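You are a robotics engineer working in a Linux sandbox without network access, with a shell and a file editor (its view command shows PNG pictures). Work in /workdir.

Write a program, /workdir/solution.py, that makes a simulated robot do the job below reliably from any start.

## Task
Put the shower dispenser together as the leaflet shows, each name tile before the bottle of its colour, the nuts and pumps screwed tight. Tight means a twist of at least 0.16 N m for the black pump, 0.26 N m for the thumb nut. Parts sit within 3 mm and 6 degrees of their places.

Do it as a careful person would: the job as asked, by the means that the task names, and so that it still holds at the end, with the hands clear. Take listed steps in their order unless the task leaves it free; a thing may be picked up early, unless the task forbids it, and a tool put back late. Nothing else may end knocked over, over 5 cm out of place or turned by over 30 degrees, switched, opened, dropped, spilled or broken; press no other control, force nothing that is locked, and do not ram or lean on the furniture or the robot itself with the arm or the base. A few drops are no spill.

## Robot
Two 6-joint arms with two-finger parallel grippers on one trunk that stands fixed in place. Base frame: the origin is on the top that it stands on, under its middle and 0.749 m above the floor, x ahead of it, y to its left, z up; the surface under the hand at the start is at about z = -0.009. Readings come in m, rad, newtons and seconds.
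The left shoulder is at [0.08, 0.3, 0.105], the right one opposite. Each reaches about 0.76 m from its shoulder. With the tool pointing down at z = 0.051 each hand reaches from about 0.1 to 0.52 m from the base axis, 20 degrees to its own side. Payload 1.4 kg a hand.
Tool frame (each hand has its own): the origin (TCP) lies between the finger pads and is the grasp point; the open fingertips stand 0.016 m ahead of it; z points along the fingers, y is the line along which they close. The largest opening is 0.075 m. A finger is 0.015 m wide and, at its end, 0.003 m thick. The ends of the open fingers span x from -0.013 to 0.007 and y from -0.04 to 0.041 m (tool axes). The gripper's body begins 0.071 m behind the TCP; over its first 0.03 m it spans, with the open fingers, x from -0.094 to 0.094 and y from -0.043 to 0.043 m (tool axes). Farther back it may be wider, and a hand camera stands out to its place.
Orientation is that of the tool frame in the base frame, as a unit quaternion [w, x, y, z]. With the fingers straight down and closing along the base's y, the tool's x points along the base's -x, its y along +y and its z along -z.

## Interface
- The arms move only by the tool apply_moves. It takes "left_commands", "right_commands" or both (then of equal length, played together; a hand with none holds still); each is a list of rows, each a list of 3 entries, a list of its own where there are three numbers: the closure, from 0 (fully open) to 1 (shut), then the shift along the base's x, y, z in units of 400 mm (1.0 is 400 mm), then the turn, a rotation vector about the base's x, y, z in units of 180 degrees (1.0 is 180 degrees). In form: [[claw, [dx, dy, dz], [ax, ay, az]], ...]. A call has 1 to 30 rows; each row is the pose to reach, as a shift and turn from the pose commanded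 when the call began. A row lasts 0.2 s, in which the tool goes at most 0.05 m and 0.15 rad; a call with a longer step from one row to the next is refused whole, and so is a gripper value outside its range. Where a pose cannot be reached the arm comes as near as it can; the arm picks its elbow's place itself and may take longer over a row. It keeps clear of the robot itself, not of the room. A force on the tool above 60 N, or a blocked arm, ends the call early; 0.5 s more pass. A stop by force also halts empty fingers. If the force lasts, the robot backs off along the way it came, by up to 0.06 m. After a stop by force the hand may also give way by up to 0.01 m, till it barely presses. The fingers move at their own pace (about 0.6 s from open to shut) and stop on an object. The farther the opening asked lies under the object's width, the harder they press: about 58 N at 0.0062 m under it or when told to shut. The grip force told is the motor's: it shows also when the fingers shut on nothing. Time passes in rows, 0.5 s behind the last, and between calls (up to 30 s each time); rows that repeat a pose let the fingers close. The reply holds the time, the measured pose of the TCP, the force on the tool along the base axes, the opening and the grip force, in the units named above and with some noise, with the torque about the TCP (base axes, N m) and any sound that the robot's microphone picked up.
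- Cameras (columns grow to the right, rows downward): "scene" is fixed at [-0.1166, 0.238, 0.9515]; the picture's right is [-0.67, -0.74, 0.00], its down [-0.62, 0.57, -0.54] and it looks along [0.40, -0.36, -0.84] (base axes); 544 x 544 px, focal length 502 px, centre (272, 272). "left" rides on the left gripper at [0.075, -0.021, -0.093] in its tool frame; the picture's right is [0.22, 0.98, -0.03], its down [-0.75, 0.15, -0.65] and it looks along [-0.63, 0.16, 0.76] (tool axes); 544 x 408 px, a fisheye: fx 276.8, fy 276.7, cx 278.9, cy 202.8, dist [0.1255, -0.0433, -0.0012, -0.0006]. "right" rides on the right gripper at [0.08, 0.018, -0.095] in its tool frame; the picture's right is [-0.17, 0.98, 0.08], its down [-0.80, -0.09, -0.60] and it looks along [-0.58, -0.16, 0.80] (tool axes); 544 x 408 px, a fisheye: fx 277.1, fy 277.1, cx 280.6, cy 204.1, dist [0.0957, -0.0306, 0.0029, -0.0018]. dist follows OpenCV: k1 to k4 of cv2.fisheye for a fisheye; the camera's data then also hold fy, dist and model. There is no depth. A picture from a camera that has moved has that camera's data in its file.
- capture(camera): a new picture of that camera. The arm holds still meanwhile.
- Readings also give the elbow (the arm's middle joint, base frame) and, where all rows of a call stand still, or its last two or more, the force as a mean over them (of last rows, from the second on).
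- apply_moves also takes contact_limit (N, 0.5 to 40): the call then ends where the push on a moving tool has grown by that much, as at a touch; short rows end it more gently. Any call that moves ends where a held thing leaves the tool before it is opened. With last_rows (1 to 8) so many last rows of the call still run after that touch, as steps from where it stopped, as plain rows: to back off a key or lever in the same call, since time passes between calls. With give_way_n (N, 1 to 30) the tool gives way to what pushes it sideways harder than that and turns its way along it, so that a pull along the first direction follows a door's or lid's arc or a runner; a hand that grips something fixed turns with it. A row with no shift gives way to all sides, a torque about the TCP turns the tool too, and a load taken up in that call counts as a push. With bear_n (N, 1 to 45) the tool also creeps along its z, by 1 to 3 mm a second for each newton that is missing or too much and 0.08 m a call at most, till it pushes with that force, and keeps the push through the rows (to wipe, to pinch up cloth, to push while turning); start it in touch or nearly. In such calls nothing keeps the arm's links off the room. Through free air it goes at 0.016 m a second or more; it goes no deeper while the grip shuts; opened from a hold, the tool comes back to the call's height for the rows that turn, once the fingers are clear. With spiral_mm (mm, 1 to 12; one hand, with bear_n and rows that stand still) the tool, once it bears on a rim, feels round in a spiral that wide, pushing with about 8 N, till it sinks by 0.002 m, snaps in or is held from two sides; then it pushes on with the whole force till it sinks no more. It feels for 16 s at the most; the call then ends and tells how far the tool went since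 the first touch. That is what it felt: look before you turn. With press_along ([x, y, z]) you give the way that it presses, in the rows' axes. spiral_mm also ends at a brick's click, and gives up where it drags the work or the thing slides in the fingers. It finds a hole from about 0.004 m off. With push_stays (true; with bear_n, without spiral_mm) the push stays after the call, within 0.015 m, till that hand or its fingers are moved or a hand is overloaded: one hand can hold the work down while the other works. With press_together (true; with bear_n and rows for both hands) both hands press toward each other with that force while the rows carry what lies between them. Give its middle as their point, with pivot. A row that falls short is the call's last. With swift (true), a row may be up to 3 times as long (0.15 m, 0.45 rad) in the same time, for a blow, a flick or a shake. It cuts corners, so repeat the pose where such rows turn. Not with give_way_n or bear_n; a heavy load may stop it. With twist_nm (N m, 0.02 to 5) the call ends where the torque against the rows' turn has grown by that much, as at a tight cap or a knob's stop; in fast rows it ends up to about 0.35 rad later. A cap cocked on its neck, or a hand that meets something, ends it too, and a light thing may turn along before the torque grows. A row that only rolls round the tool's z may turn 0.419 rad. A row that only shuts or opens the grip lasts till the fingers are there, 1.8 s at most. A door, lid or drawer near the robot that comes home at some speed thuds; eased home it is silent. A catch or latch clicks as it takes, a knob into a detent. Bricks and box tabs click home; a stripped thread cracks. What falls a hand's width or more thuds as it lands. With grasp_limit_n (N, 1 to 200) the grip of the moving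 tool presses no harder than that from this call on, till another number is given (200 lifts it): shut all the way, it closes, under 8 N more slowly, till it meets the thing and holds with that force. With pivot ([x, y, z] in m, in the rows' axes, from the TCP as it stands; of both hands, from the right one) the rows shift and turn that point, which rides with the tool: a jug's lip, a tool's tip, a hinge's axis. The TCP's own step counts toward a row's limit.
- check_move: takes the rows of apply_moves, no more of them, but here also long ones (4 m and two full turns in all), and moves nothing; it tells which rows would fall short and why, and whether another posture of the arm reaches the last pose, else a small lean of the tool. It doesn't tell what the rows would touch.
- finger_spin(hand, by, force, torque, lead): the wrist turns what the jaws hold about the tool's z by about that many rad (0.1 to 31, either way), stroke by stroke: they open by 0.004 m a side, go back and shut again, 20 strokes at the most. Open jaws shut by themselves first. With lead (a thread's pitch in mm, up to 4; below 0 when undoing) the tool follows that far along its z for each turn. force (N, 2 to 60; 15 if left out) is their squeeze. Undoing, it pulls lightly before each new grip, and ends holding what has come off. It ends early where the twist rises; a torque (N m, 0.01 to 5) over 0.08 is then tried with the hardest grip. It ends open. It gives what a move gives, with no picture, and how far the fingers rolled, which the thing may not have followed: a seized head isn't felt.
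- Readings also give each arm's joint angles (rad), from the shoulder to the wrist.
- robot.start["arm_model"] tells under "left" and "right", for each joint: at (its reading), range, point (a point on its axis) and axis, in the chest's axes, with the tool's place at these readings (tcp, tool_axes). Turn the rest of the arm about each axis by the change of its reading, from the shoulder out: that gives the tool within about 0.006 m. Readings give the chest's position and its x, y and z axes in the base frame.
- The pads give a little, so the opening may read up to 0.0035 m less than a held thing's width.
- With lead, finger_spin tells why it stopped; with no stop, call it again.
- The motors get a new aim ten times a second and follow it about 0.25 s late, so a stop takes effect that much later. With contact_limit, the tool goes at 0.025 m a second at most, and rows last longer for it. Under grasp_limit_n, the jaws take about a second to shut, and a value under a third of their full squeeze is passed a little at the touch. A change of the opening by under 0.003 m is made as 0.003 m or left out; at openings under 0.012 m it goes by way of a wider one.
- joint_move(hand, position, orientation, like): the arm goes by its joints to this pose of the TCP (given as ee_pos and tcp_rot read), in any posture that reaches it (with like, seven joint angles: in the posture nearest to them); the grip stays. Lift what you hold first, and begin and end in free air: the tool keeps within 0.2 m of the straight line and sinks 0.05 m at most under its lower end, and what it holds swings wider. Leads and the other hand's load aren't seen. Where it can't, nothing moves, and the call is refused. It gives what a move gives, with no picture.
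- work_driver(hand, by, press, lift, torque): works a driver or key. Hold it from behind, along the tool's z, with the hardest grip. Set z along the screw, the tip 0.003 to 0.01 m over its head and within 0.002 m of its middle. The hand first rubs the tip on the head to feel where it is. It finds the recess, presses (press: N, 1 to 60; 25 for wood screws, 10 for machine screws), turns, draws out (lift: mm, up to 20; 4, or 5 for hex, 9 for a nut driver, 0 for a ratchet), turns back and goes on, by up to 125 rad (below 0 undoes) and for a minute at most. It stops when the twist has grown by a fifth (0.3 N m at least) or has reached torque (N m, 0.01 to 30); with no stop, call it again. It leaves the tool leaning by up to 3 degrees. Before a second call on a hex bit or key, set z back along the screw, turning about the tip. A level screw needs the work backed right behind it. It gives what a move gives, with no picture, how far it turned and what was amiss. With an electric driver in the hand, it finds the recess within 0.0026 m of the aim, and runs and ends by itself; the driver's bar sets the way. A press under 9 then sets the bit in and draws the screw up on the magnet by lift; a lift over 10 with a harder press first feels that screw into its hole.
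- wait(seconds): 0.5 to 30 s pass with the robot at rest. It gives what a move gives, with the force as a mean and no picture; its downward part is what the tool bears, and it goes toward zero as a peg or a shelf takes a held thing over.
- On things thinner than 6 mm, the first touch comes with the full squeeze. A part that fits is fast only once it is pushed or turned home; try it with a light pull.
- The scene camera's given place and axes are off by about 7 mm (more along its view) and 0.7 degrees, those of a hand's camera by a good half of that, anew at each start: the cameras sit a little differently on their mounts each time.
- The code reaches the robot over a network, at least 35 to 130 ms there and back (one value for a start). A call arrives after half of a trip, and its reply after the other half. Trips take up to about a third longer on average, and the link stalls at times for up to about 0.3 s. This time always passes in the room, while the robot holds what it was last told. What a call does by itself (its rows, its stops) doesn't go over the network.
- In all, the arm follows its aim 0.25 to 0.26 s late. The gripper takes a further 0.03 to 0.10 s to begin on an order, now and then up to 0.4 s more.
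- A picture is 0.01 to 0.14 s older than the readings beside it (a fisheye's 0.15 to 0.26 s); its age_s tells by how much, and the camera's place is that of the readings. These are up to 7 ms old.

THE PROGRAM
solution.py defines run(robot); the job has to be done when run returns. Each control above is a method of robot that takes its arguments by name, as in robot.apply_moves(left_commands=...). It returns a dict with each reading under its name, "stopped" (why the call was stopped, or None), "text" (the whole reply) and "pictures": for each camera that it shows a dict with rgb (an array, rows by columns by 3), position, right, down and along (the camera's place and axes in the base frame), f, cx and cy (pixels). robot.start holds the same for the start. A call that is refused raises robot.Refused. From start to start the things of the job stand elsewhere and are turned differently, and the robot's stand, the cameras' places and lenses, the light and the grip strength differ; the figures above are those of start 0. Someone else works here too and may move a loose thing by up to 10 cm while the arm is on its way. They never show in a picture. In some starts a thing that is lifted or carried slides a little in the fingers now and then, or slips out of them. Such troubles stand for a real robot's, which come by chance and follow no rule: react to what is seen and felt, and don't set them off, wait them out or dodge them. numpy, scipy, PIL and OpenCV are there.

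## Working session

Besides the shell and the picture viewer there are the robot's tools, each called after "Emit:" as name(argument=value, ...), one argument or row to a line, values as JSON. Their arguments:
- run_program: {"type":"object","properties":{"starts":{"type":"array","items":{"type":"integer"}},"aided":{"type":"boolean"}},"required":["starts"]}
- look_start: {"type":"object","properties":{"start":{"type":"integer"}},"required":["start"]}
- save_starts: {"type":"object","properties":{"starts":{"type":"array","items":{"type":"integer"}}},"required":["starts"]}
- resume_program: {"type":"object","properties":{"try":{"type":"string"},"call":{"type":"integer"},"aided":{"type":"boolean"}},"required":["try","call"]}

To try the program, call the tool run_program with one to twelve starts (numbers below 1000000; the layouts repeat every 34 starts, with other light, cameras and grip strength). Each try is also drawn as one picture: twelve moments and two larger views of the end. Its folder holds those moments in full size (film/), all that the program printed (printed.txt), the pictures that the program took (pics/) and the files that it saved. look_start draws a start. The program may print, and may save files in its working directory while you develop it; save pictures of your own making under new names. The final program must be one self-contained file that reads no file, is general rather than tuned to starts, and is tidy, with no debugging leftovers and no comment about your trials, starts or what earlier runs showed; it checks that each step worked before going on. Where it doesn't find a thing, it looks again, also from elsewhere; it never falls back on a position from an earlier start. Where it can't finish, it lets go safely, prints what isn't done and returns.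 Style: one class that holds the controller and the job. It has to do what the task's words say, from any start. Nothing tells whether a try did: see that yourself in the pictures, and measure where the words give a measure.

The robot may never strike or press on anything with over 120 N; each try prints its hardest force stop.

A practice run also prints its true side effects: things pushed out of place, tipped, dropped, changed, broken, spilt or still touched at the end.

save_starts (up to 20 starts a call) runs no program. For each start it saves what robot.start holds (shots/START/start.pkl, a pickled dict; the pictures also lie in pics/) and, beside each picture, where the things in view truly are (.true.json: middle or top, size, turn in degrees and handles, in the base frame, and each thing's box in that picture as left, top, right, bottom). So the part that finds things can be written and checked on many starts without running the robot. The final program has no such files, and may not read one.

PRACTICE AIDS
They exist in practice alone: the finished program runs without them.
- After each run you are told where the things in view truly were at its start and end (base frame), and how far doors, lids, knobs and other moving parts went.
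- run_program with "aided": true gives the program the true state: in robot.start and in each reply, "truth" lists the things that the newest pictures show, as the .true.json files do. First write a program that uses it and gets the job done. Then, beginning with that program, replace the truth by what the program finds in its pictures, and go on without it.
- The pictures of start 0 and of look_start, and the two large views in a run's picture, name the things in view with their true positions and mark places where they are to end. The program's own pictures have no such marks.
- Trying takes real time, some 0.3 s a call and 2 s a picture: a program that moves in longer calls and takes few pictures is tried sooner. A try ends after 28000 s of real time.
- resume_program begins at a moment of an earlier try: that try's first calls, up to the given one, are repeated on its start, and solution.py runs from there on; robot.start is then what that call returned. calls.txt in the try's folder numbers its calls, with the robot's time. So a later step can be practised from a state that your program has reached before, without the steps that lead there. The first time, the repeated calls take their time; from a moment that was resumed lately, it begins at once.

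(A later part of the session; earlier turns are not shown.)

```bash
cd /workdir; cat src/30_vision.py; cat dev/harness.py; cat data/whole_full.py; cat data/drop2.py; cat build.py
```

```text
# ---------------------------------------------------------------- pictures

def make_view(picture):
    """A picture with its lens and its camera's pose as the robot reads it."""
    pose = shift(*picture["position"])
    left, _, right = np.linalg.svd(np.c_[picture["right"], picture["down"], picture["along"]])
    pose[:3, :3] = left @ right
    return Record(rgb=cv2.GaussianBlur(np.asarray(picture["rgb"], np.uint8), (0, 0), 0.6), pose=pose,
                  focal=np.array([picture["f"], picture["fy"]]),
                  centre=np.array([picture["cx"], picture["cy"]]), bend=np.r_[picture["dist"][::-1], 1])


def project(view, points):
    local = (points - view.pose[:3, 3]) @ view.pose[:3, :3]
    aside = length(local[..., :2]) + 1e-12
    angle = np.arctan2(aside, local[..., 2])
    radius = angle * np.polyval(view.bend, np.minimum(angle ** 2, 2))
    return local[..., :2] * (radius / aside)[..., None] * view.focal + view.centre


def sample(image, pixels, mode=cv2.INTER_LINEAR):
    """The image at an array of pixel positions; zero outside it."""
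    if not pixels.size:
        return np.zeros(pixels.shape[:-1] + image.shape[2:], image.dtype)
    values = cv2.remap(image, pixels.astype(np.float32).reshape(len(pixels), -1, 2), None, mode)
    return values.reshape(pixels.shape[:-1] + image.shape[2:])


def free_mask(view):
    """Non-zero where the picture shows neither the hand nor its own border."""
    mask = np.zeros(view.rgb.shape[:2], np.uint8)
    mask[3:-3, 3:-3] = 1
    rows, columns = np.indices(mask.shape)
    mask[np.hypot(columns - view.centre[0], rows - view.centre[1]) > 1.1 * view.focal[0]] = 0
    tool, opening = view.pose @ invert(view.arm.camera), view.opening
    sections = ((0.016, -0.006, 0.003), (-0.012, -0.03, 0.008), (-0.06, -0.075, 0.028), (-0.08, -0.075, 0.028))
    hulls = [[(x, sign * (opening / 2 + y), z) for z, back, thick in pair for x in (back, 0.0055) for y in (0, thick)]
             for sign in (1, -1) for pair in zip(sections, sections[1:])]
    hulls.append(list(itertools.product((-0.1, 0.005), (-0.06, 0, 0.06), (-0.06, -0.2))))
    for hull in hulls:
        outline = cv2.convexHull(project(view, apply(tool, np.array(hull))).round().astype(np.int32))
        cv2.fillConvexPoly(mask, outline, 0)
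    return cv2.erode(mask, np.ones((5, 5), np.uint8))


def in_sight(view, points, blockers=()):
    """Which points the view shows, given things that may hide them."""
    seen, blockers = sample(view.free, project(view, points), cv2.INTER_NEAREST) > 0, [*blockers, *view.blockers]
    if seen.any() and blockers:
        eye, middle = view.pose[:3, 3], points[seen].mean(0)
        centres = np.array([centre_of(thing) for thing in blockers]) - eye
        along = np.clip(centres @ unit(middle - eye), 0, length(middle - eye))
        aside = length(centres - along[:, None] * unit(middle - eye)) - length(points[seen] - middle).max()
        for thing, distance in zip(blockers, aside):
            if distance < thing.shape.radius:
                seen[seen] = ~hidden_by(thing.shape, thing.pose, eye, points[seen], 0.001)
    return seen


def outline(view, shape, pose, blockers=()):
    """The shape's visible edge points, their outward normals in the picture and their contrasts."""
    eye = (view.pose[:3, 3] - pose[:3, 3]) @ pose[:3, :3]
    points, tangent, face, beyond, rounding, contrast = np.split(shape.edges, [3, 6, 9, 12, 13], 1)
    toward = unit(eye - points)
    outward = np.cross(tangent, toward)
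    crease = (dot(beyond, toward) > 0) & (dot(beyond, face) < 0.5)
    seen = (dot(face, toward) >= 0) & (length(outward) > 0.3) & ~(crease & (rounding[:, 0] > 0))
    seen &= ~(crease & ((dot(beyond, toward) > dot(face, toward)) | contrast.any(1)))
    outward = unit(outward)
    local = points + rounding * outward
    world = apply(pose, local)
    seen[seen] = in_sight(view, world[seen], blockers)
    seen[seen] = ~hidden_by(shape, pose, view.pose[:3, 3], world[seen], -0.0018)
    pixels = project(view, world[seen])
    along = unit(project(view, apply(pose, local[seen] + 1e-4 * tangent[seen])) - pixels)
    return Record(view=view, points=local[seen], pixels=pixels, along=along,
                  normals=along[:, ::-1] * [-1, 1], contrast=contrast[seen], index=np.flatnonzero(seen))


def edge_strength(trace, offsets):
    """For each edge point, how much the picture looks like that edge at offsets along its normal."""
    steps = np.r_[offsets[0] - 1, offsets[0] - 0.5, offsets, offsets[-1] + 0.5, offsets[-1] + 1]
    pixels = trace.pixels[:, None] + steps[:, None] * trace.normals[:, None]
    lanes = np.array([sample(trace.view.rgb, pixels + k * trace.along[:, None]) for k in (-1.5, 0, 1.5)], np.float32)
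    lanes /= lanes.mean((0, 2), keepdims=True) + 20
    profile = lanes.mean(0)
    across = profile[:, :-4] - profile[:, 4:]
    lengthwise = length(lanes[0] - lanes[2])[:, 2:-2] / 1.5
    strength = np.where(trace.contrast.any(1)[:, None], dot(across, trace.contrast[:, None]), length(across))
    free = sample(trace.view.free, pixels[:, 2:-2], cv2.INTER_NEAREST)
    return np.maximum(strength - lengthwise, 0) * free


def edge_candidates(trace, reach, keep=3):
    """Offsets (px) and weights of the best few edges near each edge point."""
    offsets = np.arange(-np.ceil(reach), np.ceil(reach) + 0.1, 0.5)
    strength = edge_strength(trace, offsets)
    before, at, after = strength[:, :-2], strength[:, 1:-1], strength[:, 2:]
    peaks = np.where((at > before) & (at >= after) & (np.minimum(before, after) > 0), at, 0)
    places = offsets[1:-1] + 0.25 * (after - before) / np.maximum(2 * at - before - after, 1e-6) * (peaks > 0)
    best = np.argsort(-peaks, 1)[:, :keep]
    peaks = np.take_along_axis(peaks, best, 1)
    weights = peaks ** 2 / (peaks ** 2 + 0.06 ** 2) * np.sqrt(peaks / (peaks[:, :1] + 1e-9))
    return np.take_along_axis(places, best, 1), weights


def agreement(trace):
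    """For each edge point, from 0 to 1, how well an edge in the picture bears it out."""
    places, weights = edge_candidates(trace, 3)
    return (weights * np.exp(-(places / 1.3) ** 2)).max(1)


def fit_outline(views, shape, pose, spread, reaches, blockers=(), growth=0.0):
    """Move the shape until its outline lies on edges of the pictures.

    spread (6 x n) spans the likely steps from the given pose, and growth is the likely
    change in size; reaches (m) says how far to look for edges in each round. Gives the
    pose, the factor in size, the number of edge points in sight, and the share found of
    all of them and of those whose contrast is known.
    """
    spread = np.block([[spread, np.zeros((6, 1))], [np.zeros(spread.shape[1]), growth]])
    moved = np.zeros(spread.shape[1])
    start, pieces = pose, [(shape.solids, shape.edges)]
    for reach in reaches:
        traces = [t for t in (outline(v, shape, pose, blockers) for v in views) if len(t.points) > 3]
        if not traces:
            break
        for trace in traces:
            world = apply(pose, trace.points)
            span = max(2.0, reach * trace.view.focal[0] / length(world - trace.view.pose[:3, 3]).mean())
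            trace.places, trace.weights = edge_candidates(trace, span)
            slope = dot(project(trace.view, world + 1e-4 * np.eye(3)[:, None]) - trace.pixels, trace.normals).T / 1e-4
            lever = world - pose[:3, 3]
            trace.slope = np.c_[slope, np.cross(lever, slope), dot(lever, slope)] @ spread
            trace.span = np.full((len(world), 1), span)
        slope, places, weights, span = (np.vstack([getattr(t, name) for t in traces])
                                        for name in ("slope", "places", "weights", "span"))
        step = np.zeros_like(moved)
        for share in (0.7, 0.5, 0.35, 0.25, 0.25):
            width = np.maximum(share * span, 0.7)
            pull = weights * np.exp(-0.5 * ((places - (slope @ step)[:, None]) / width) ** 2)
            pull /= (pull.sum(1, keepdims=True) + 0.3) * width ** 2
            step = np.linalg.solve(slope.T @ (slope * pull.sum(1)[:, None]) + np.eye(len(step)),
                                   slope.T @ dot(pull, places) - moved)
        moved += step
        pose, shape = nudge(start, spread[:6] @ moved), make_shape(pieces, 1 + spread[6] @ moved)
    traces = [outline(view, shape, pose, blockers) for view in views]
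    found, marked = np.hstack([(agreement(trace), trace.contrast.any(1)) for trace in traces] + [([], [])])
    return Record(pose=pose, factor=1 + spread[6] @ moved, count=len(found), share=found.sum() / (len(found) + 5),
                  marked_share=found @ marked / (marked.sum() + 5))
from core import *
import traceback
class Rec:
    """robot proxy: counts calls, logs them to log.txt, keeps truth"""
    def __init__(s,r,n=0): s.r=r;s.start=r.start;s.Refused=r.Refused;s.n=n;s.T={};s.f=open('log.txt','a',buffering=1);s.note(r.start);s.clock=0
    def note(s,o):
        for t in o.get('truth') or []:
            for k in list(s.T):
                if k[0]==t['name'] and (t['name'] not in('black pump','thumb nut') or length(np.array(k[1])-t['centre'])<.02):
                    if length(np.array(k[1])-t['centre'])>.004 and any(w in k[0] for w in('holder','rest','leaflet','stand')): s.log('   MOVED',k[0],k[1],t['centre'],'call',s.n)
                    del s.T[k]
        for t in o.get('truth') or []: s.T[t['name'],tuple(t['centre'])]=t
        if 'truth' in o: s.now=o['truth']
    def log(s,*a): print(*a,file=s.f)
    def __getattr__(s,k):
        def f(**kw):
            if os.path.exists('/workdir/STOP'): raise SystemExit
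            s.n+=1
            try: o=getattr(s.r,k)(**kw)
            except s.Refused as e: s.log('   #%d REFUSED'%s.n,k,e);raise
            s.note(o);s.clock=o.get('clock',s.clock)
            x=[l for l in o.get('text','').split('\n') if l and not l.startswith(('left_','right_','clock','chest','left joints','right joints'))]
            x=[l for l in x if k!='capture' and not (l.startswith('Ran ') and len(l)<22) and 'joints allow' not in l and 'torque grew' not in l]
            if x: s.log('   #%d'%s.n,k,' | '.join(x)[:400])
            F=max(length(np.array(o.get(a+'_contact_force',[0.]))) for a in('left','right'))
            if F>14: s.log('   FORCE %.0f call %d'%(F,s.n))
            return o
        return f
def fmt(g): return '[%s | %s]'%(' '.join('%.1f'%x for x in g[:3]*1e3),' '.join('%.1f'%x for x in g[3:]/DEG))
class Job(DispenserAssembly):
    quick=False
    def log(s,*a): s.robot.log('%d t%.0f'%(s.robot.n,s.robot.clock),*a)
    def save(s,tag,extra=None):
        r=s.robot;s.robot=None;s.reply={k:v for k,v in s.reply.items() if k!='pictures'};s.extra=extra
        pickle.dump((s,r.n,r.T),open('ck_%04d_%s.pkl'%(r.n,tag),'wb'));s.robot=r;s.extra=None
    def shot(s,view,things,tag):
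        im=gam(cv2.resize(np.ascontiguousarray(view.rgb[...,::-1]),None,fx=1.5,fy=1.5,interpolation=cv2.INTER_CUBIC))
        for th in things:
            t=outline(view,th.shape,th.pose,s.besides(th))
            for p,a in zip(t.pixels,agreement(t)): cv2.circle(im,tuple(np.round((1.5*p+.25)*4).astype(int)),4,(0,int(255*a),int(255*(1-a))),-1,cv2.LINE_AA,2)
        cv2.imwrite('o_%04d_%s.jpg'%(s.robot.n,tag),im)
    def off(s,th):
        T=[t for t in getattr(s.robot,'now',[]) if KEY[th.kind] in t['name']]
        if not T: return ''
        t=min(T,key=lambda t:length(centre_of(th)[:2]-t['centre'][:2]));return 'true off %.0f tilt %.0f/%.0f'%(1e3*length(centre_of(th)[:2]-t['centre'][:2]),t['tilt'],np.arccos(min(th.pose[2,2],1))/DEG)
    def refit(s,views,thing,*a,**k):
        p=thing.pose;r=super().refit(views,thing,*a,**k)
        if 0<len(views)<4:
            s.log('refit%d'%len(views),thing.kind,'%.2f'%r,fmt(gap(p,thing.pose)),s.off(thing))
            for i,v in enumerate(views):
                if len(views)==1 or r<.5: s.shot(v,[thing],'refit%d'%i)
        return r
    def see_held(s,arm,views,*a):
        p=arm.part.pose;r=super().see_held(arm,views,*a);T=invert(arm.tool);s.log('held %.2f'%r,fmt(gap(T@p,T@arm.part.pose)))
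        for v,tag in zip(views,('held','side')): s.shot(v,[t for t in s.things if t is s.stand or t.seat is not None or t is arm.part],tag)
        return r
    def fit_stand(s,views,*a):
        r=super().fit_stand(views,*a)
        if a[1][0]==.018: return r
        s.log('stand%d %.2f n%d'%(len(views),r.share,r.count),fmt(gap(s.stand.pose,r.pose)),'z %.1f'%(r.pose[2,3]*1e3))
        if r.share<.3 and r.count>60: p=s.stand.pose;s.set_stand(r.pose);s.shot(views[0],[t for t in s.things if t is s.stand or t.seat is not None],'stand');s.set_stand(p)
        return r
    def settle(s,arm,goal,tolerance=.001,point=0*Z,*a):
        n=s.robot.n;P=shift(*point);g=gap(goal@P,arm.tool@P);super().settle(arm,goal,tolerance,point,*a);s.log('settle',s.robot.n-n,fmt(g),'->',fmt(gap(goal@P,arm.tool@P)))
    def send(s,arm,aims,**k):
        q=arm.q;r=super().send(arm,aims,**k);who=sys._getframe(1).f_code.co_name
        if who=='follow': who=sys._getframe(3).f_code.co_name
        if who in('settle','dip','glide'): pickle.dump((who,arm.name,arm.part.kind if arm.part else '',q,np.array(aims[-2]),np.array(aims[-1]),arm.q,s.sag(arm,q),s.robot.n),open('pulses.pkl','ab'))
        return r
    def over(s,arm,seat,tag,fresh=True):
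        if fresh and s.robot.T: s.look(arm)
        s.log(tag,fmt(gap(seat,invert(s.stand.pose)@arm.part.pose)),s.truth(KEY[arm.part.kind],seat))
    def sight(s,arm,seat,*a):
        h=s.height_over(arm,seat)
        super().sight(arm,seat,*a);s.over(arm,seat,'OVER kin %.1f'%(h*1e3),False)
    def hover(s,*a): s.pecks+=1;super().hover(*a)
    pecks=0
    def peck(s,arm,seat,mouth,*a):
        s.pecks=0;r=super().peck(arm,seat,mouth,*a);s.log('PECK',arm.part.kind,'mouth %.1f'%(mouth*1e3),s.pecks,r);return r
    def insert(s,arm,*a):
        r=super().insert(arm,*a)
        if not r: s.log('RETRY',arm.part.kind)
        return r
    def take(s,m,*a):
        s.log('take' if hasattr(m,'angle') else 'TAKE',m.part.kind,m.arm.name,'cost %.1f lean %.0f w%.0f'%(m.cost,np.arctan2(m.grip[2,0],-m.grip[2,2])/DEG,m.width*1e3),m.part.pose[:3,3],'angle %.0f'%(m.angle/DEG) if hasattr(m,'angle') else 'spot %s'%m.spot[:2,3] if m.spot is not None else '')
        if not hasattr(m,'angle'): s.save('take',m)
        super().take(m,*a);s.log('width %.1f of %.1f'%(m.arm.opening*1e3,m.width*1e3))
    def stroke(s,m):
        r=super().stroke(m);s.log('stroke',m.part.kind,'%.2f'%(m.part.turned/2/np.pi),'RESISTED'*r,s.truth(KEY[m.part.kind],m.part.seat));return r
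    def screw(s,part):
        if s.quick and part.kind=='nut':
            m=s.plan_stroke(part,8);s.stroke(m);s.stroke(m);part.tight=True;return
        super().screw(part);s.log('TIGHT',part.kind,'%.2f'%(part.turned/2/np.pi))
    def confirm(s,part):
        seat=part.seat
        try: super().confirm(part)
        finally: s.log('SEATED' if part.seat is not None else 'UNSEATED',s.truth(KEY[part.kind],seat),'want foot %.0f'%(1e3*(seat[2,3]+part.shape.low[2])))
    patience=3;skip=();mishaps=0
    def complete(s,kind):
        s.mishaps=0
        if kind in s.skip: return
        try: super().complete(kind)
        except (TimeoutError,RuntimeError):
            s.log('GIVEUP',kind)
            if kind in('bottle','bar'): raise RuntimeError('gave up')
            s.free_hands()
    def relocate_stand(s):
        s.mishaps+=1
        if s.mishaps>=s.patience: raise TimeoutError
        super().relocate_stand()
    def advance(s,kind):
        try: super().advance(kind)
        except Exception as e: s.log('MISHAP',kind,e,'@',' '.join(f.name for f in traceback.extract_tb(e.__traceback__) if f.filename.endswith('sol.py')));s.save('mishap');raise
    def free_hands(s):
        try: super().free_hands()
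        except Exception as e: s.log('MISHAP free',e);s.save('mishap');raise
    def search(s,views,kind,*a):
        n=s.missing(kind);super().search(views,kind,*a)
        if n and (s.missing(kind) or s.stocked): s.log('SEARCH',kind,len(views),'missing',n,'->',s.missing(kind))
        if n and s.stocked: s.save('search',views)
    drops=()
    def follow(s,arm,aims):
        key=arm.part and (arm.part.kind,len(s.fitted(arm.part.kind)))
        if key in s.drops and sys._getframe(1).f_code.co_name=='travel' and len(aims)>2:
            s.drops.remove(key);n=np.random.default_rng().integers(1,len(aims))
            super().follow(arm,aims[:n]);s.log('DROP',key,'row %d/%d'%(n,len(aims)),arm.part.pose[:3,3])
            s.open_to(arm,arm.width+.008);s.robot.wait(seconds=.5);s.open_to(arm,0);aims=aims[n:]
        super().follow(arm,aims)
    stocked=False
    def take_stock(s):
        super().take_stock();s.stocked=True;s.save('stock');s.log('STOCK s=%.3f cpu %.0f'%(s.scale,time.process_time()),s.order,report(s,list(s.robot.T.values())) if s.robot.T else '')
    def run(s):
        try: super().run()
        finally: s.log('END cpu %.0f'%time.process_time(),{k:s.left_to_do(k) for k in SEATS if s.left_to_do(k)});s.save('end')
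    def truth(s,name,seat):
        """true pose in the true stand's frame (mm), relative to the seat"""
        T=list(s.robot.T.values());st=[t for t in T if 'stand' in t['name']];N=[t for t in getattr(s.robot,'now',[]) if name in t['name']]
        if not st or not N: return ''
        st=st[0];S=invert(shift(*st['centre'][:2],st['foot_top_z'][0])@turn('z',st['yaw']*DEG)@shift(*seat[:2,3]));P=lambda t:apply(S,np.array([t['centre']]))[0,:2]
        t=min(N,key=lambda t:length(P(t)));return '%s (%.0f %.0f) foot %.0f yaw %.0f tilt %.0f'%(t['name'].replace('name ',''),*P(t)*1e3,1e3*(t['foot_top_z'][0]-st['foot_top_z'][0]),t['yaw']-st['yaw'],t['tilt'])
def load(ck): return pickle.load(open(sorted(glob.glob('/workdir/runs/'+ck))[0],'rb'))
def begin(robot,ck=None):
    if ck is None: return Job(Rec(robot))
    j,n,T=load(ck);j.robot=Rec(robot,n);j.robot.T=T
    return j
import sys
sys.path.insert(0,'/workdir/dev')
from harness import *
def run(robot):
    j=begin(robot);j.run()
import sys
sys.path.insert(0,'/workdir/dev')
from harness import *
def run(robot):
    n=int(os.getcwd().split('start')[-1])
    j=begin(robot);j.quick=True;j.patience=6;j.skip=('pump','tile')
    j.drops=[('nut',0),('nut',1)]*2+[('bottle',1)]*(n in(0,1,2))+[('bar',0)]*(n not in(0,1,26,22))
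    j.run()
"""python build.py -> dev/sol.py (the final program); `python build.py final` also copies it to solution.py"""
import glob,sys,re
parts=[open(f).read().strip('\n') for f in sorted(glob.glob('/workdir/src/*.py'))]
s=''
for p in parts: s+=('' if not s else '\n\n' if p.startswith('    ') else '\n\n\n')+p
s+='\n';compile(s,'sol','exec')
open('/workdir/dev/sol.py','w').write(s)
if 'final' in sys.argv: open('/workdir/solution.py','w').write(s)
print(s.count('\n'),'lines; long:',[i+1 for i,l in enumerate(s.split('\n')) if len(l)>120])
```

```bash
cd /workdir; python build.py; cp data/whole_full.py solution.py; rm -f STOP; rm -rf data/src_041; cp -r src data/src_041; df -h /workdir | tail -1; du -sh runs; free -m
```

```text
1974 lines; long: []
/dev/vda        252G   19G   63G  23% /
17G	runs
               total        used        free      shared  buff/cache   available
Mem:            3983         415        3417          13         446        3568
Swap:              0           0           0
```

Emit:
run_program(
  starts=[47,48,49,50,51,52,53,54,55,56,60,67],
  aided=true,
)

```text
start 47: the program ran to its end; ended at 3709 s after 1739 calls; force stops 0; side effects: none; picture: runs/042_start47/film.png
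truly, at the start (base frame, m): orange bottle middle [0.212, 0.225, 0.059], turned 102.0 degrees; orange name tile middle [0.371, 0.161, 0.016], turned 96.0 degrees; cream bottle middle [0.085, 0.119, 0.059], turned 86.0 degrees; cream name tile middle [0.379, 0.086, 0.016], turned 96.0 degrees; teal bottle middle [0.103, -0.166, 0.059], turned 179.0 degrees; teal name tile middle [0.362, 0.236, 0.016], turned 96.0 degrees; locking bar middle [0.228, -0.166, 0.009], turned 89.0 degrees; black pump middle [0.423, -0.308, 0.014], turned 15.0 degrees; black pump middle [0.454, -0.174, 0.013], turned 28.0 degrees; black pump middle [0.241, -0.579, 0.005], turned 164.0 degrees; thumb nut middle [0.369, -0.318, 0.0], turned 10.0 degrees; tile holder middle [0.371, 0.161, 0.0], turned -84.0 degrees; dispenser stand middle [0.33, -0.148, 0.058], turned -93.0 degrees; pump holder middle [0.367, -0.508, 0.098], turned 106.0 degrees; bar rest middle [0.224, -0.168, -0.001], turned -91.0 degrees; leaflet middle [0.635, -0.15, 0.127], turned -92.0 degrees
truly, at the end (base frame, m): orange bottle middle [0.35, -0.073, 0.067], turned -4.0 degrees; orange name tile middle [0.295, -0.069, 0.026], turned 87.0 degrees; cream bottle middle [0.346, -0.148, 0.067], turned -3.0 degrees; cream name tile middle [0.291, -0.145, 0.026], turned 87.0 degrees; teal bottle middle [0.344, -0.223, 0.067], turned -93.0 degrees; teal name tile middle [0.288, -0.221, 0.026], turned 87.0 degrees; locking bar middle [0.347, -0.147, 0.11], turned -93.0 degrees; black pump middle [0.351, -0.153, 0.099], turned 42.0 degrees; black pump middle [0.356, -0.078, 0.099], turned 47.0 degrees; black pump middle [0.348, -0.229, 0.099], turned 40.0 degrees; thumb nut middle [0.353, -0.017, 0.122], turned 77.0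 degrees; thumb nut middle [0.341, -0.279, 0.121], turned 125.0 degrees; pump holder middle [0.367, -0.508, 0.098], turned 106.0 degrees
The dispenser is assembled.

start 48: the program ran to its end; ended at 3495 s after 1632 calls; force stops 0; side effects: none; picture: runs/042_start48/film.png
truly, at the start (base frame, m): orange bottle middle [0.255, 0.217, 0.056], turned -7.0 degrees; orange name tile middle [0.317, -0.015, 0.015], turned 89.0 degrees; cream bottle middle [0.412, 0.035, 0.056], turned -69.0 degrees; cream name tile middle [0.318, 0.127, 0.015], turned 89.0 degrees; teal bottle middle [0.13, 0.014, 0.056], turned 137.0 degrees; teal name tile middle [0.317, 0.056, 0.015], turned 89.0 degrees; locking bar middle [0.179, -0.191, 0.01], turned 93.0 degrees; black pump middle [0.491, -0.302, 0.004], turned -14.0 degrees; black pump middle [0.457, -0.358, 0.004], turned -2.0 degrees; black pump middle [0.205, -0.433, 0.004], turned -113.0 degrees; thumb nut middle [0.433, -0.283, 0.0], turned -31.0 degrees; thumb nut middle [0.27, -0.624, 0.0], turned 110.0 degrees; dispenser stand middle [0.329, -0.216, 0.055], turned -88.0 degrees; pump holder middle [0.42, -0.516, 0.093], turned 120.0 degrees; leaflet middle [0.651, -0.251, 0.126], turned -88.0 degrees; bar rest middle [0.184, -0.191, 0.0], turned -67.0 degrees
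truly, at the end (base frame, m): orange bottle middle [0.341, -0.144, 0.063], turned 0.0 degrees; orange name tile middle [0.288, -0.145, 0.024], turned 91.0 degrees; cream bottle middle [0.342, -0.216, 0.063], turned -90.0 degrees; cream name tile middle [0.289, -0.217, 0.024], turned 91.0 degrees; teal bottle middle [0.344, -0.287, 0.063], turned -179.0 degrees; teal name tile middle [0.291, -0.288, 0.024], turned -89.0 degrees; locking bar middle [0.341, -0.214, 0.104], turned -89.0 degrees; black pump middle [0.34, -0.222, 0.094], turned -19.0 degrees; black pump middle [0.339, -0.151, 0.094], turned -10.0 degrees; black pump middle [0.348, -0.293, 0.094], turned 30.0 degrees; thumb nut middle [0.339, -0.092, 0.114], turned 153.0 degrees; thumb nut middle [0.345, -0.339, 0.114], turned -124.0 degrees; pump holder middle [0.42, -0.516, 0.093], turned 120.0 degrees; dispenser stand middle [0.327, -0.216, 0.055], turned -89.0 degrees
The dispenser is assembled.

start 49: the program ran to its end; ended at 3439 s after 1604 calls; force stops 0; side effects: none; picture: runs/042_start49/film.png
truly, at the start (base frame, m): orange bottle middle [0.452, 0.09, 0.063], turned 84.0 degrees; orange name tile middle [0.339, 0.329, 0.016], turned -112.0 degrees; cream bottle middle [0.539, 0.209, 0.063], turned 100.0 degrees; cream name tile middle [0.307, 0.254, 0.016], turned 69.0 degrees; teal bottle middle [0.145, -0.021, 0.063], turned -20.0 degrees; teal name tile middle [0.276, 0.179, 0.016], turned 68.0 degrees; locking bar middle [0.237, -0.114, 0.009], turned -85.0 degrees; black pump middle [0.405, -0.439, 0.014], turned 119.0 degrees; black pump middle [0.502, -0.261, 0.013], turned -65.0 degrees; thumb nut middle [0.483, -0.065, 0.0], turned -134.0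 degrees; thumb nut middle [0.17, -0.338, 0.0], turned 12.0 degrees; pump holder middle [0.318, -0.426, 0.105], turned -92.0 degrees; tile holder middle [0.307, 0.254, 0.0], turned -112.0 degrees; dispenser stand middle [0.366, -0.117, 0.062], turned -95.0 degrees; bar rest middle [0.237, -0.115, -0.002], turned -87.0 degrees; leaflet middle [0.618, -0.099, 0.119], turned -84.0 degrees
truly, at the end (base frame, m): orange bottle middle [0.39, -0.037, 0.072], turned -6.0 degrees; orange name tile middle [0.33, -0.032, 0.027], turned -95.0 degrees; cream bottle middle [0.383, -0.118, 0.072], turned 84.0 degrees; cream name tile middle [0.322, -0.112, 0.027], turned 85.0 degrees; teal bottle middle [0.375, -0.199, 0.072], turned -6.0 degrees; teal name tile middle [0.315, -0.194, 0.027], turned 85.0 degrees; locking bar middle [0.381, -0.118, 0.118], turned 85.0 degrees; black pump middle [0.383, -0.2, 0.106], turned 89.0 degrees; black pump middle [0.39, -0.117, 0.106], turned 98.0 degrees; black pump middle [0.397, -0.035, 0.106], turned 109.0 degrees; thumb nut middle [0.37, -0.258, 0.129], turned -68.0 degrees; thumb nut middle [0.396, 0.022, 0.129], turned 13.0 degrees; pump holder middle [0.318, -0.426, 0.105], turned -92.0 degrees; tile holder middle [0.308, 0.253, 0.0], turned -112.0 degrees
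The dispenser is assembled.

start 50: the program ran to its end; ended at 3348 s after 1553 calls; force stops 0; side effects: none; picture: runs/042_start50/film.png
truly, at the start (base frame, m): orange bottle middle [0.359, 0.56, 0.054], turned 99.0 degrees; orange name tile middle [0.147, 0.588, 0.014], turned -81.0 degrees; cream bottle middle [0.302, 0.501, 0.054], turned -19.0 degrees; cream name tile middle [0.158, 0.519, 0.014], turned -81.0 degrees; teal bottle middle [0.375, 0.399, 0.054], turned -2.0 degrees; teal name tile middle [0.169, 0.449, 0.014], turned 99.0 degrees; locking bar middle [0.166, 0.257, 0.008], turned 89.0 degrees; black pump middle [0.244, -0.073, 0.011], turned 165.0 degrees; black pump middle [0.364, -0.203, 0.004], turned 97.0 degrees; black pump middle [0.349, 0.046, 0.016], turned -26.0 degrees; thumb nut middle [0.049, 0.071, -0.001], turned 56.0 degrees; thumb nut middle [0.15, -0.173, -0.001], turned 77.0 degrees; dispenser stand middle [0.313, 0.189, 0.053], turned -73.0 degrees; pump holder middle [0.346, -0.09, 0.039], turned -84.0 degrees; leaflet middle [0.613, 0.187, 0.127], turned -86.0 degrees; bar rest middle [0.166, 0.257, -0.001], turned -91.0 degrees
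truly, at the end (base frame, m): orange bottle middle [0.312, 0.263, 0.062], turned 13.0 degrees; orange name tile middle [0.261, 0.25, 0.023], turned 105.0 degrees; cream bottle middle [0.33, 0.195, 0.062], turned -76.0 degrees; cream name tile middle [0.279, 0.182, 0.023], turned -76.0 degrees; teal bottle middle [0.348, 0.127, 0.062], turned -76.0 degrees; teal name tile middle [0.297, 0.113, 0.023], turned -75.0 degrees; locking bar middle [0.329, 0.195, 0.102], turned -75.0 degrees; black pump middle [0.328, 0.202, 0.092], turned -161.0 degrees; black pump middle [0.35, 0.134, 0.092], turned 165.0 degrees; black pump middle [0.309, 0.27, 0.092], turned -161.0 degrees; thumb nut middle [0.361, 0.077, 0.112], turned 170.0 degrees; thumb nut middle [0.298, 0.314, 0.112], turned -43.0 degrees; dispenser stand middle [0.315, 0.191, 0.053], turned -75.0 degrees; bar rest middle [0.166, 0.257, -0.001], turned -91.0 degrees; pump holder middle [0.346, -0.09, 0.039], turned -84.0 degrees
The dispenser is assembled.

start 51: the program ran to its end; ended at 3060 s after 1438 calls; force stops 0; side effects: none; picture: runs/042_start51/film.png
truly, at the start (base frame, m): orange bottle middle [0.42, 0.125, 0.06], turned -109.0 degrees; orange name tile middle [0.272, 0.075, 0.018], turned -84.0 degrees; cream bottle middle [0.438, -0.036, 0.06], turned -75.0 degrees; cream name tile middle [0.279, 0.003, 0.018], turned 96.0 degrees; teal bottle middle [0.111, 0.158, 0.06], turned 145.0 degrees; teal name tile middle [0.265, 0.147, 0.018], turned -84.0 degrees; locking bar middle [0.163, -0.219, 0.012], turned -99.0 degrees; black pump middle [0.392, -0.447, 0.016], turned 0.0 degrees; black pump middle [0.115, -0.523, 0.016], turned -163.0 degrees; black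 pump middle [0.325, -0.361, 0.018], turned 8.0 degrees; thumb nut middle [0.4, -0.332, 0.003], turned 93.0 degrees; thumb nut middle [0.239, -0.379, 0.003], turned -125.0 degrees; dispenser stand middle [0.293, -0.202, 0.059], turned -96.0 degrees; leaflet middle [0.586, -0.267, 0.137], turned -95.0 degrees; pump holder middle [0.296, -0.504, 0.044], turned -96.0 degrees; tile holder middle [0.272, 0.075, 0.004], turned -84.0 degrees
truly, at the end (base frame, m): orange bottle middle [0.315, -0.132, 0.068], turned 173.0 degrees; cream bottle middle [0.308, -0.203, 0.068], turned -6.0 degrees; cream name tile middle [0.254, -0.198, 0.028], turned 85.0 degrees; teal bottle middle [0.299, -0.276, 0.068], turned 85.0 degrees; teal name tile middle [0.246, -0.27, 0.028], turned -96.0 degrees; locking bar middle [0.308, -0.203, 0.109], turned 84.0 degrees; black pump middle [0.311, -0.125, 0.098], turned -153.0 degrees; black pump middle [0.296, -0.269, 0.098], turned -155.0 degrees; black pump middle [0.305, -0.197, 0.098], turned -160.0 degrees; thumb nut middle [0.293, -0.328, 0.119], turned 81.0 degrees; dispenser stand middle [0.292, -0.202, 0.059], turned -96.0 degrees; pump holder middle [0.296, -0.504, 0.044], turned -96.0 degrees; bar rest middle [0.158, -0.219, 0.003], turned -97.0 degrees
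The dispenser is assembled.

start 52: the program ran to its end; ended at 3271 s after 1519 calls; force stops 0; side effects: none; picture: runs/042_start52/film.png
truly, at the start (base frame, m): orange bottle middle [0.103, 0.145, 0.064], turned -148.0 degrees; orange name tile middle [0.292, 0.144, 0.02], turned -101.0 degrees; cream bottle middle [0.376, 0.032, 0.064], turned -8.0 degrees; cream name tile middle [0.306, 0.22, 0.02], turned 79.0 degrees; teal bottle middle [0.399, 0.154, 0.064], turned 106.0 degrees; teal name tile middle [0.277, 0.068, 0.02], turned -101.0 degrees; locking bar middle [0.179, -0.17, 0.014], turned 77.0 degrees; black pump middle [0.11, -0.111, 0.009], turned 23.0 degrees; black pump middle [0.206, -0.444, 0.009], turned -150.0 degrees; black pump middle [0.165, -0.527, 0.023], turned -110.0 degrees; thumb nut middle [0.426, -0.477, 0.004], turned -106.0 degrees; thumb nut middle [0.376, -0.499, 0.004], turned -110.0 degrees; leaflet middle [0.52, -0.222, 0.136], turned -92.0 degrees; dispenser stand middle [0.315, -0.17, 0.063], turned -94.0 degrees; tile holder middle [0.292, 0.144, 0.005], turned -101.0 degrees; pump holder middle [0.291, -0.51, 0.048], turned -71.0 degrees
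truly, at the end (base frame, m): orange bottle middle [0.335, -0.086, 0.073], turned 171.0 degrees; orange name tile middle [0.279, -0.078, 0.03], turned -99.0 degrees; cream bottle middle [0.323, -0.162, 0.073], turned 81.0 degrees; cream name tile middle [0.267, -0.154, 0.03], turned 81.0 degrees; teal bottle middle [0.312, -0.239, 0.073], turned 80.0 degrees; teal name tile middle [0.255, -0.23, 0.03], turned -98.0 degrees; locking bar middle [0.324, -0.162, 0.117], turned -99.0 degrees; black pump middle [0.322, -0.154, 0.105], turned -170.0 degrees; black pump middle [0.315, -0.232, 0.105], turned 155.0 degrees; black pump middle [0.329, -0.082, 0.105], turned -124.0 degrees; thumb nut middle [0.344, -0.03, 0.128], turned -37.0 degrees; thumb nut middle [0.304, -0.294, 0.128], turned 25.0 degrees; leaflet middle [0.52, -0.222, 0.136], turned -92.0 degrees; pump holder middle [0.291, -0.51, 0.048], turned -71.0 degrees; dispenser stand middle [0.307, -0.16, 0.063], turned -99.0 degrees
Mishap: a pose is out of reach
The dispenser is assembled.

start 53: the program ran to its end; ended at 3431 s after 1580 calls; force stops 0; side effects: none; picture: runs/042_start53/film.png
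truly, at the start (base frame, m): orange bottle middle [0.289, 0.543, 0.064], turned -13.0 degrees; orange name tile middle [0.194, 0.589, 0.017], turned 98.0 degrees; cream bottle middle [0.463, 0.555, 0.064], turned -104.0 degrees; cream name tile middle [0.183, 0.669, 0.017], turned 98.0 degrees; teal bottle middle [0.117, 0.523, 0.064], turned -78.0 degrees; teal name tile middle [0.205, 0.509, 0.017], turned 98.0 degrees; locking bar middle [0.188, 0.288, 0.009], turned 94.0 degrees; black pump middle [0.178, -0.091, 0.014], turned 140.0 degrees; black pump middle [0.129, 0.125, 0.008], turned 161.0 degrees; black pump middle [0.255, 0.062, 0.016], turned 76.0 degrees; thumb nut middle [0.454, 0.065, 0.001], turned 73.0 degrees; thumb nut middle [0.301, -0.137, 0.001], turned -93.0 degrees; dispenser stand middle [0.295, 0.295, 0.063], turned -83.0 degrees; leaflet middle [0.584, 0.268, 0.12], turned -87.0 degrees; bar rest middle [0.191, 0.287, -0.001], turned -86.0 degrees; pump holder middle [0.363, -0.019, 0.047], turned -65.0 degrees
truly, at the end (base frame, m): orange bottle middle [0.302, 0.378, 0.073], turned 96.0 degrees; orange name tile middle [0.242, 0.371, 0.028], turned 97.0 degrees; cream bottle middle [0.312, 0.298, 0.073], turned -174.0 degrees; cream name tile middle [0.251, 0.29, 0.028], turned -83.0 degrees; teal bottle middle [0.322, 0.218, 0.073], turned -174.0 degrees; teal name tile middle [0.261, 0.21, 0.028], turned 97.0 degrees; locking bar middle [0.312, 0.297, 0.119], turned -83.0 degrees; black pump middle [0.328, 0.223, 0.107], turned 128.0 degrees; black pump middle [0.317, 0.304, 0.107], turned 139.0 degrees; black pump middle [0.31, 0.38, 0.107], turned 100.0 degrees; thumb nut middle [0.295, 0.437, 0.13], turned 67.0 degrees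; thumb nut middle [0.328, 0.158, 0.13], turned 170.0 degrees; dispenser stand middle [0.295, 0.296, 0.063], turned -83.0 degrees; bar rest middle [0.191, 0.287, -0.001], turned -86.0 degrees
Mishap: the wrist can't turn the pump from here
The dispenser is assembled.

start 54: the program ran to its end; ended at 3749 s after 1827 calls; force stops 0; side effects: none; picture: runs/042_start54/film.png
truly, at the start (base frame, m): orange bottle middle [0.31, 0.475, 0.058], turned 87.0 degrees; orange name tile middle [0.144, 0.5, 0.016], turned -94.0 degrees; cream bottle middle [0.423, 0.122, 0.058], turned -14.0 degrees; cream name tile middle [0.149, 0.575, 0.016], turned 86.0 degrees; teal bottle middle [0.344, 0.603, 0.058], turned -164.0 degrees; teal name tile middle [0.138, 0.426, 0.016], turned -94.0 degrees; locking bar middle [0.176, 0.2, 0.009], turned 87.0 degrees; black pump middle [0.176, -0.176, 0.02], turned -175.0 degrees; black pump middle [0.276, -0.133, 0.006], turned -75.0 degrees; black pump middle [0.393, -0.201, 0.005], turned 68.0 degrees; thumb nut middle [0.347, -0.259, 0.0], turned 104.0 degrees; thumb nut middle [0.438, 0.05, 0.0], turned -145.0 degrees; dispenser stand middle [0.338, 0.22, 0.057], turned -103.0 degrees; pump holder middle [0.322, -0.08, 0.042], turned -104.0 degrees; leaflet middle [0.639, 0.228, 0.136], turned -88.0 degrees; bar rest middle [0.172, 0.202, -0.001], turned -96.0 degrees
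truly, at the end (base frame, m): orange bottle middle [0.367, 0.293, 0.066], turned 165.0 degrees; orange name tile middle [0.314, 0.308, 0.025], turned -105.0 degrees; cream bottle middle [0.349, 0.221, 0.066], turned -15.0 degrees; cream name tile middle [0.294, 0.235, 0.026], turned 76.0 degrees; teal bottle middle [0.331, 0.149, 0.066], turned -106.0 degrees; teal name tile middle [0.277, 0.163, 0.025], turned -105.0 degrees; locking bar middle [0.349, 0.222, 0.109], turned -104.0 degrees; black pump middle [0.367, 0.286, 0.098], turned -3.0 degrees; black pump middle [0.334, 0.143, 0.098], turned 26.0 degrees; black pump middle [0.352, 0.215, 0.098], turned 25.0 degrees; thumb nut middle [0.317, 0.097, 0.12], turned 51.0 degrees; thumb nut middle [0.381, 0.346, 0.119], turned -171.0 degrees; dispenser stand middle [0.334, 0.226, 0.057], turned -105.0 degrees
Mishap: stopped in row 6 (left hand): the held thing left the tool; the commanded pose is now the measured one
The dispenser is assembled.

start 55: the program ran to its end; ended at 3811 s after 1871 calls; force stops 0; side effects: none; picture: runs/042_start55/film.png
truly, at the start (base frame, m): orange bottle middle [0.417, 0.483, 0.061], turned -39.0 degrees; orange name tile middle [0.309, 0.301, 0.02], turned 99.0 degrees; cream bottle middle [0.076, 0.461, 0.061], turned 121.0 degrees; cream name tile middle [0.298, 0.371, 0.02], turned 99.0 degrees; teal bottle middle [0.419, 0.176, 0.061], turned 115.0 degrees; teal name tile middle [0.286, 0.441, 0.02], turned 99.0 degrees; locking bar middle [0.194, 0.094, 0.016], turned 93.0 degrees; black pump middle [0.184, -0.073, 0.01], turned -66.0 degrees; black pump middle [0.202, -0.256, 0.01], turned 50.0 degrees; black pump middle [0.242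, -0.096, 0.021], turned -22.0 degrees; thumb nut middle [0.118, -0.007, 0.006], turned 43.0 degrees; thumb nut middle [0.204, -0.077, 0.006], turned -144.0 degrees; pump holder middle [0.351, -0.249, 0.046], turned -109.0 degrees; tile holder middle [0.298, 0.371, 0.006], turned -81.0 degrees; dispenser stand middle [0.3, 0.1, 0.06], turned -89.0 degrees; leaflet middle [0.603, 0.163, 0.136], turned -93.0 degrees
truly, at the end (base frame, m): orange bottle middle [0.318, 0.174, 0.068], turned 176.0 degrees; orange name tile middle [0.265, 0.177, 0.03], turned 85.0 degrees; cream bottle middle [0.312, 0.103, 0.068], turned -5.0 degrees; cream name tile middle [0.26, 0.107, 0.03], turned 85.0 degrees; teal bottle middle [0.307, 0.032, 0.068], turned -4.0 degrees; teal name tile middle [0.254, 0.036, 0.03], turned 86.0 degrees; locking bar middle [0.312, 0.103, 0.109], turned 85.0 degrees; black pump middle [0.319, 0.101, 0.098], turned 75.0 degrees; black pump middle [0.314, 0.03, 0.098], turned 74.0 degrees; black pump middle [0.324, 0.179, 0.098], turned 131.0 degrees; thumb nut middle [0.303, -0.019, 0.119], turned 28.0 degrees; thumb nut middle [0.322, 0.226, 0.119], turned 2.0 degrees; pump holder middle [0.351, -0.249, 0.046], turned -109.0 degrees; tile holder middle [0.297, 0.371, 0.006], turned -81.0 degrees
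Mishap: the nut is not where it was
Mishap: stopped in row 10 (right hand): the held thing left the tool; the commanded pose is now the measured one
The dispenser is assembled.

start 56: the program ran to its end; ended at 3286 s after 1594 calls; force stops 0; side effects: none; picture: runs/042_start56/film.png
truly, at the start (base frame, m): orange bottle middle [0.277, 0.194, 0.06], turned -55.0 degrees; orange name tile middle [0.196, 0.107, 0.021], turned 122.0 degrees; cream bottle middle [0.166, -0.097, 0.06], turned 173.0 degrees; cream name tile middle [0.233, 0.049, 0.021], turned -58.0 degrees; teal bottle middle [0.45, -0.181, 0.06], turned 66.0 degrees; teal name tile middle [0.159, 0.166, 0.021], turned -58.0 degrees; locking bar middle [0.251, -0.198, 0.016], turned 97.0 degrees; black pump middle [0.356, -0.669, 0.011], turned -8.0 degrees; black pump middle [0.314, -0.391, 0.018], turned -42.0 degrees; black pump middle [0.492, -0.241, 0.022], turned 39.0 degrees; thumb nut middle [0.171, -0.309, 0.006], turned -5.0 degrees; thumb nut middle [0.335, -0.404, 0.006], turned -142.0 degrees; dispenser stand middle [0.353, -0.215, 0.059], turned -84.0 degrees; bar rest middle [0.246, -0.199, 0.006], turned -86.0 degrees; pump holder middle [0.445, -0.553, 0.096], turned 118.0 degrees; tile holder middle [0.196, 0.107, 0.007], turned -58.0 degrees
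truly, at the end (base frame, m): orange bottle middle [0.364, -0.144, 0.068], turned -176.0 degrees; orange name tile middle [0.313, -0.148, 0.03], turned -86.0 degrees; cream bottle middle [0.37, -0.213, 0.068], turned 93.0 degrees; cream name tile middle [0.319, -0.218, 0.03], turned -85.0 degrees; teal bottle middle [0.376, -0.282, 0.068], turned 95.0 degrees; teal name tile middle [0.325, -0.287, 0.03], turned -85.0 degrees; locking bar middle [0.37, -0.214, 0.107], turned -86.0 degrees; black pump middle [0.373, -0.276, 0.097], turned -153.0 degrees; black pump middle [0.358, -0.143, 0.097], turned -95.0 degrees; black pump middle [0.377, -0.211, 0.097], turned 106.0 degrees; thumb nut middle [0.36, -0.093, 0.117], turned 3.0 degrees; thumb nut middle [0.38, -0.333, 0.117], turned 15.0 degrees; dispenser stand middle [0.355, -0.214, 0.059], turned -85.0 degrees; bar rest middle [0.246, -0.199, 0.006], turned -86.0 degrees
Mishap: the nut is not in the fingers as it should be
The dispenser is assembled.

start 60: the program ran to its end; ended at 3405 s after 1662 calls; force stops 0; side effects: none; picture: runs/042_start60/film.png
truly, at the start (base frame, m): orange bottle middle [0.422, -0.122, 0.06], turned -10.0 degrees; orange name tile middle [0.18, 0.075, 0.019], turned 100.0 degrees; cream bottle middle [0.335, 0.219, 0.06], turned 118.0 degrees; cream name tile middle [0.193, 0.005, 0.019], turned 100.0 degrees; teal bottle middle [0.343, 0.048, 0.06], turned 140.0 degrees; teal name tile middle [0.206, -0.065, 0.019], turned 100.0 degrees; locking bar middle [0.213, -0.281, 0.014], turned 94.0 degrees; black pump middle [0.404, -0.771, 0.009], turned -41.0 degrees; black pump middle [0.386, -0.312, 0.019], turned 79.0 degrees; black pump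 middle [0.058, -0.484, 0.016], turned -154.0 degrees; thumb nut middle [0.207, -0.592, 0.004], turned 121.0 degrees; thumb nut middle [0.105, -0.448, 0.004], turned 39.0 degrees; dispenser stand middle [0.32, -0.305, 0.059], turned -83.0 degrees; bar rest middle [0.213, -0.281, 0.004], turned -86.0 degrees; leaflet middle [0.638, -0.244, 0.131], turned -87.0 degrees; pump holder middle [0.373, -0.615, 0.096], turned -116.0 degrees
truly, at the end (base frame, m): orange bottle middle [0.326, -0.233, 0.067], turned -84.0 degrees; orange name tile middle [0.274, -0.239, 0.028], turned 97.0 degrees; cream bottle middle [0.335, -0.303, 0.067], turned 97.0 degrees; cream name tile middle [0.283, -0.31, 0.028], turned -83.0 degrees; teal bottle middle [0.344, -0.373, 0.067], turned 8.0 degrees; teal name tile middle [0.291, -0.38, 0.028], turned 97.0 degrees; locking bar middle [0.335, -0.303, 0.108], turned -84.0 degrees; black pump middle [0.33, -0.227, 0.097], turned 149.0 degrees; black pump middle [0.335, -0.296, 0.097], turned -174.0 degrees; black pump middle [0.342, -0.367, 0.097], turned -162.0 degrees; thumb nut middle [0.32, -0.181, 0.118], turned -4.0 degrees; thumb nut middle [0.35, -0.425, 0.118], turned 34.0 degrees; dispenser stand middle [0.32, -0.305, 0.059], turned -83.0 degrees; bar rest middle [0.213, -0.281, 0.004], turned -86.0 degrees
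Mishap: stopped in row 7 (right hand): the held thing left the tool; the commanded pose is now the measured one
The dispenser is assembled.

start 67: the program ran to its end; ended at 3195 s after 1474 calls; force stops 0; side effects: none; picture: runs/042_start67/film.png
truly, at the start (base frame, m): orange bottle middle [0.462, 0.389, 0.061], turned -168.0 degrees; orange name tile middle [0.293, 0.299, 0.016], turned 68.0 degrees; cream bottle middle [0.444, 0.226, 0.061], turned 136.0 degrees; cream name tile middle [0.352, 0.441, 0.016], turned 68.0 degrees; teal bottle middle [0.173, 0.326, 0.061], turned -163.0 degrees; teal name tile middle [0.322, 0.37, 0.016], turned 68.0 degrees; locking bar middle [0.174, 0.07, 0.01], turned 86.0 degrees; black pump middle [0.121, -0.098, 0.021], turned 169.0 degrees; black pump middle [0.456, -0.224, 0.005], turned -122.0 degrees; black pump middle [0.175, -0.337, 0.019], turned -135.0 degrees; thumb nut middle [0.034, -0.154, 0.001], turned 140.0 degrees; thumb nut middle [0.205, -0.174, 0.001], turned 151.0 degrees; pump holder middle [0.324, -0.311, 0.044], turned -75.0 degrees; tile holder middle [0.322, 0.37, 0.001], turned -112.0 degrees; dispenser stand middle [0.327, 0.033, 0.06], turned -93.0 degrees; bar rest middle [0.176, 0.073, 0.0], turned -91.0 degrees
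truly, at the end (base frame, m): orange bottle middle [0.348, 0.11, 0.069], turned 87.0 degrees; orange name tile middle [0.291, 0.111, 0.027], turned 88.0 degrees; cream bottle middle [0.344, 0.033, 0.069], turned 177.0 degrees; cream name tile middle [0.287, 0.035, 0.027], turned 87.0 degrees; teal bottle middle [0.341, -0.044, 0.069], turned 176.0 degrees; teal name tile middle [0.284, -0.042, 0.027], turned 88.0 degrees; locking bar middle [0.343, 0.033, 0.113], turned 88.0 degrees; black pump middle [0.335, -0.04, 0.102], turned -124.0 degrees; black pump middle [0.342, 0.115, 0.102], turned -136.0 degrees; black pump middle [0.337, 0.031, 0.102], turned -82.0 degrees; thumb nut middle [0.35, 0.166, 0.124], turned 150.0 degrees; thumb nut middle [0.339, -0.101, 0.124], turned 97.0 degrees; pump holder middle [0.324, -0.311, 0.044], turned -75.0 degrees; tile holder middle [0.323, 0.37, 0.001], turned -112.0 degrees
The dispenser is assembled.
```

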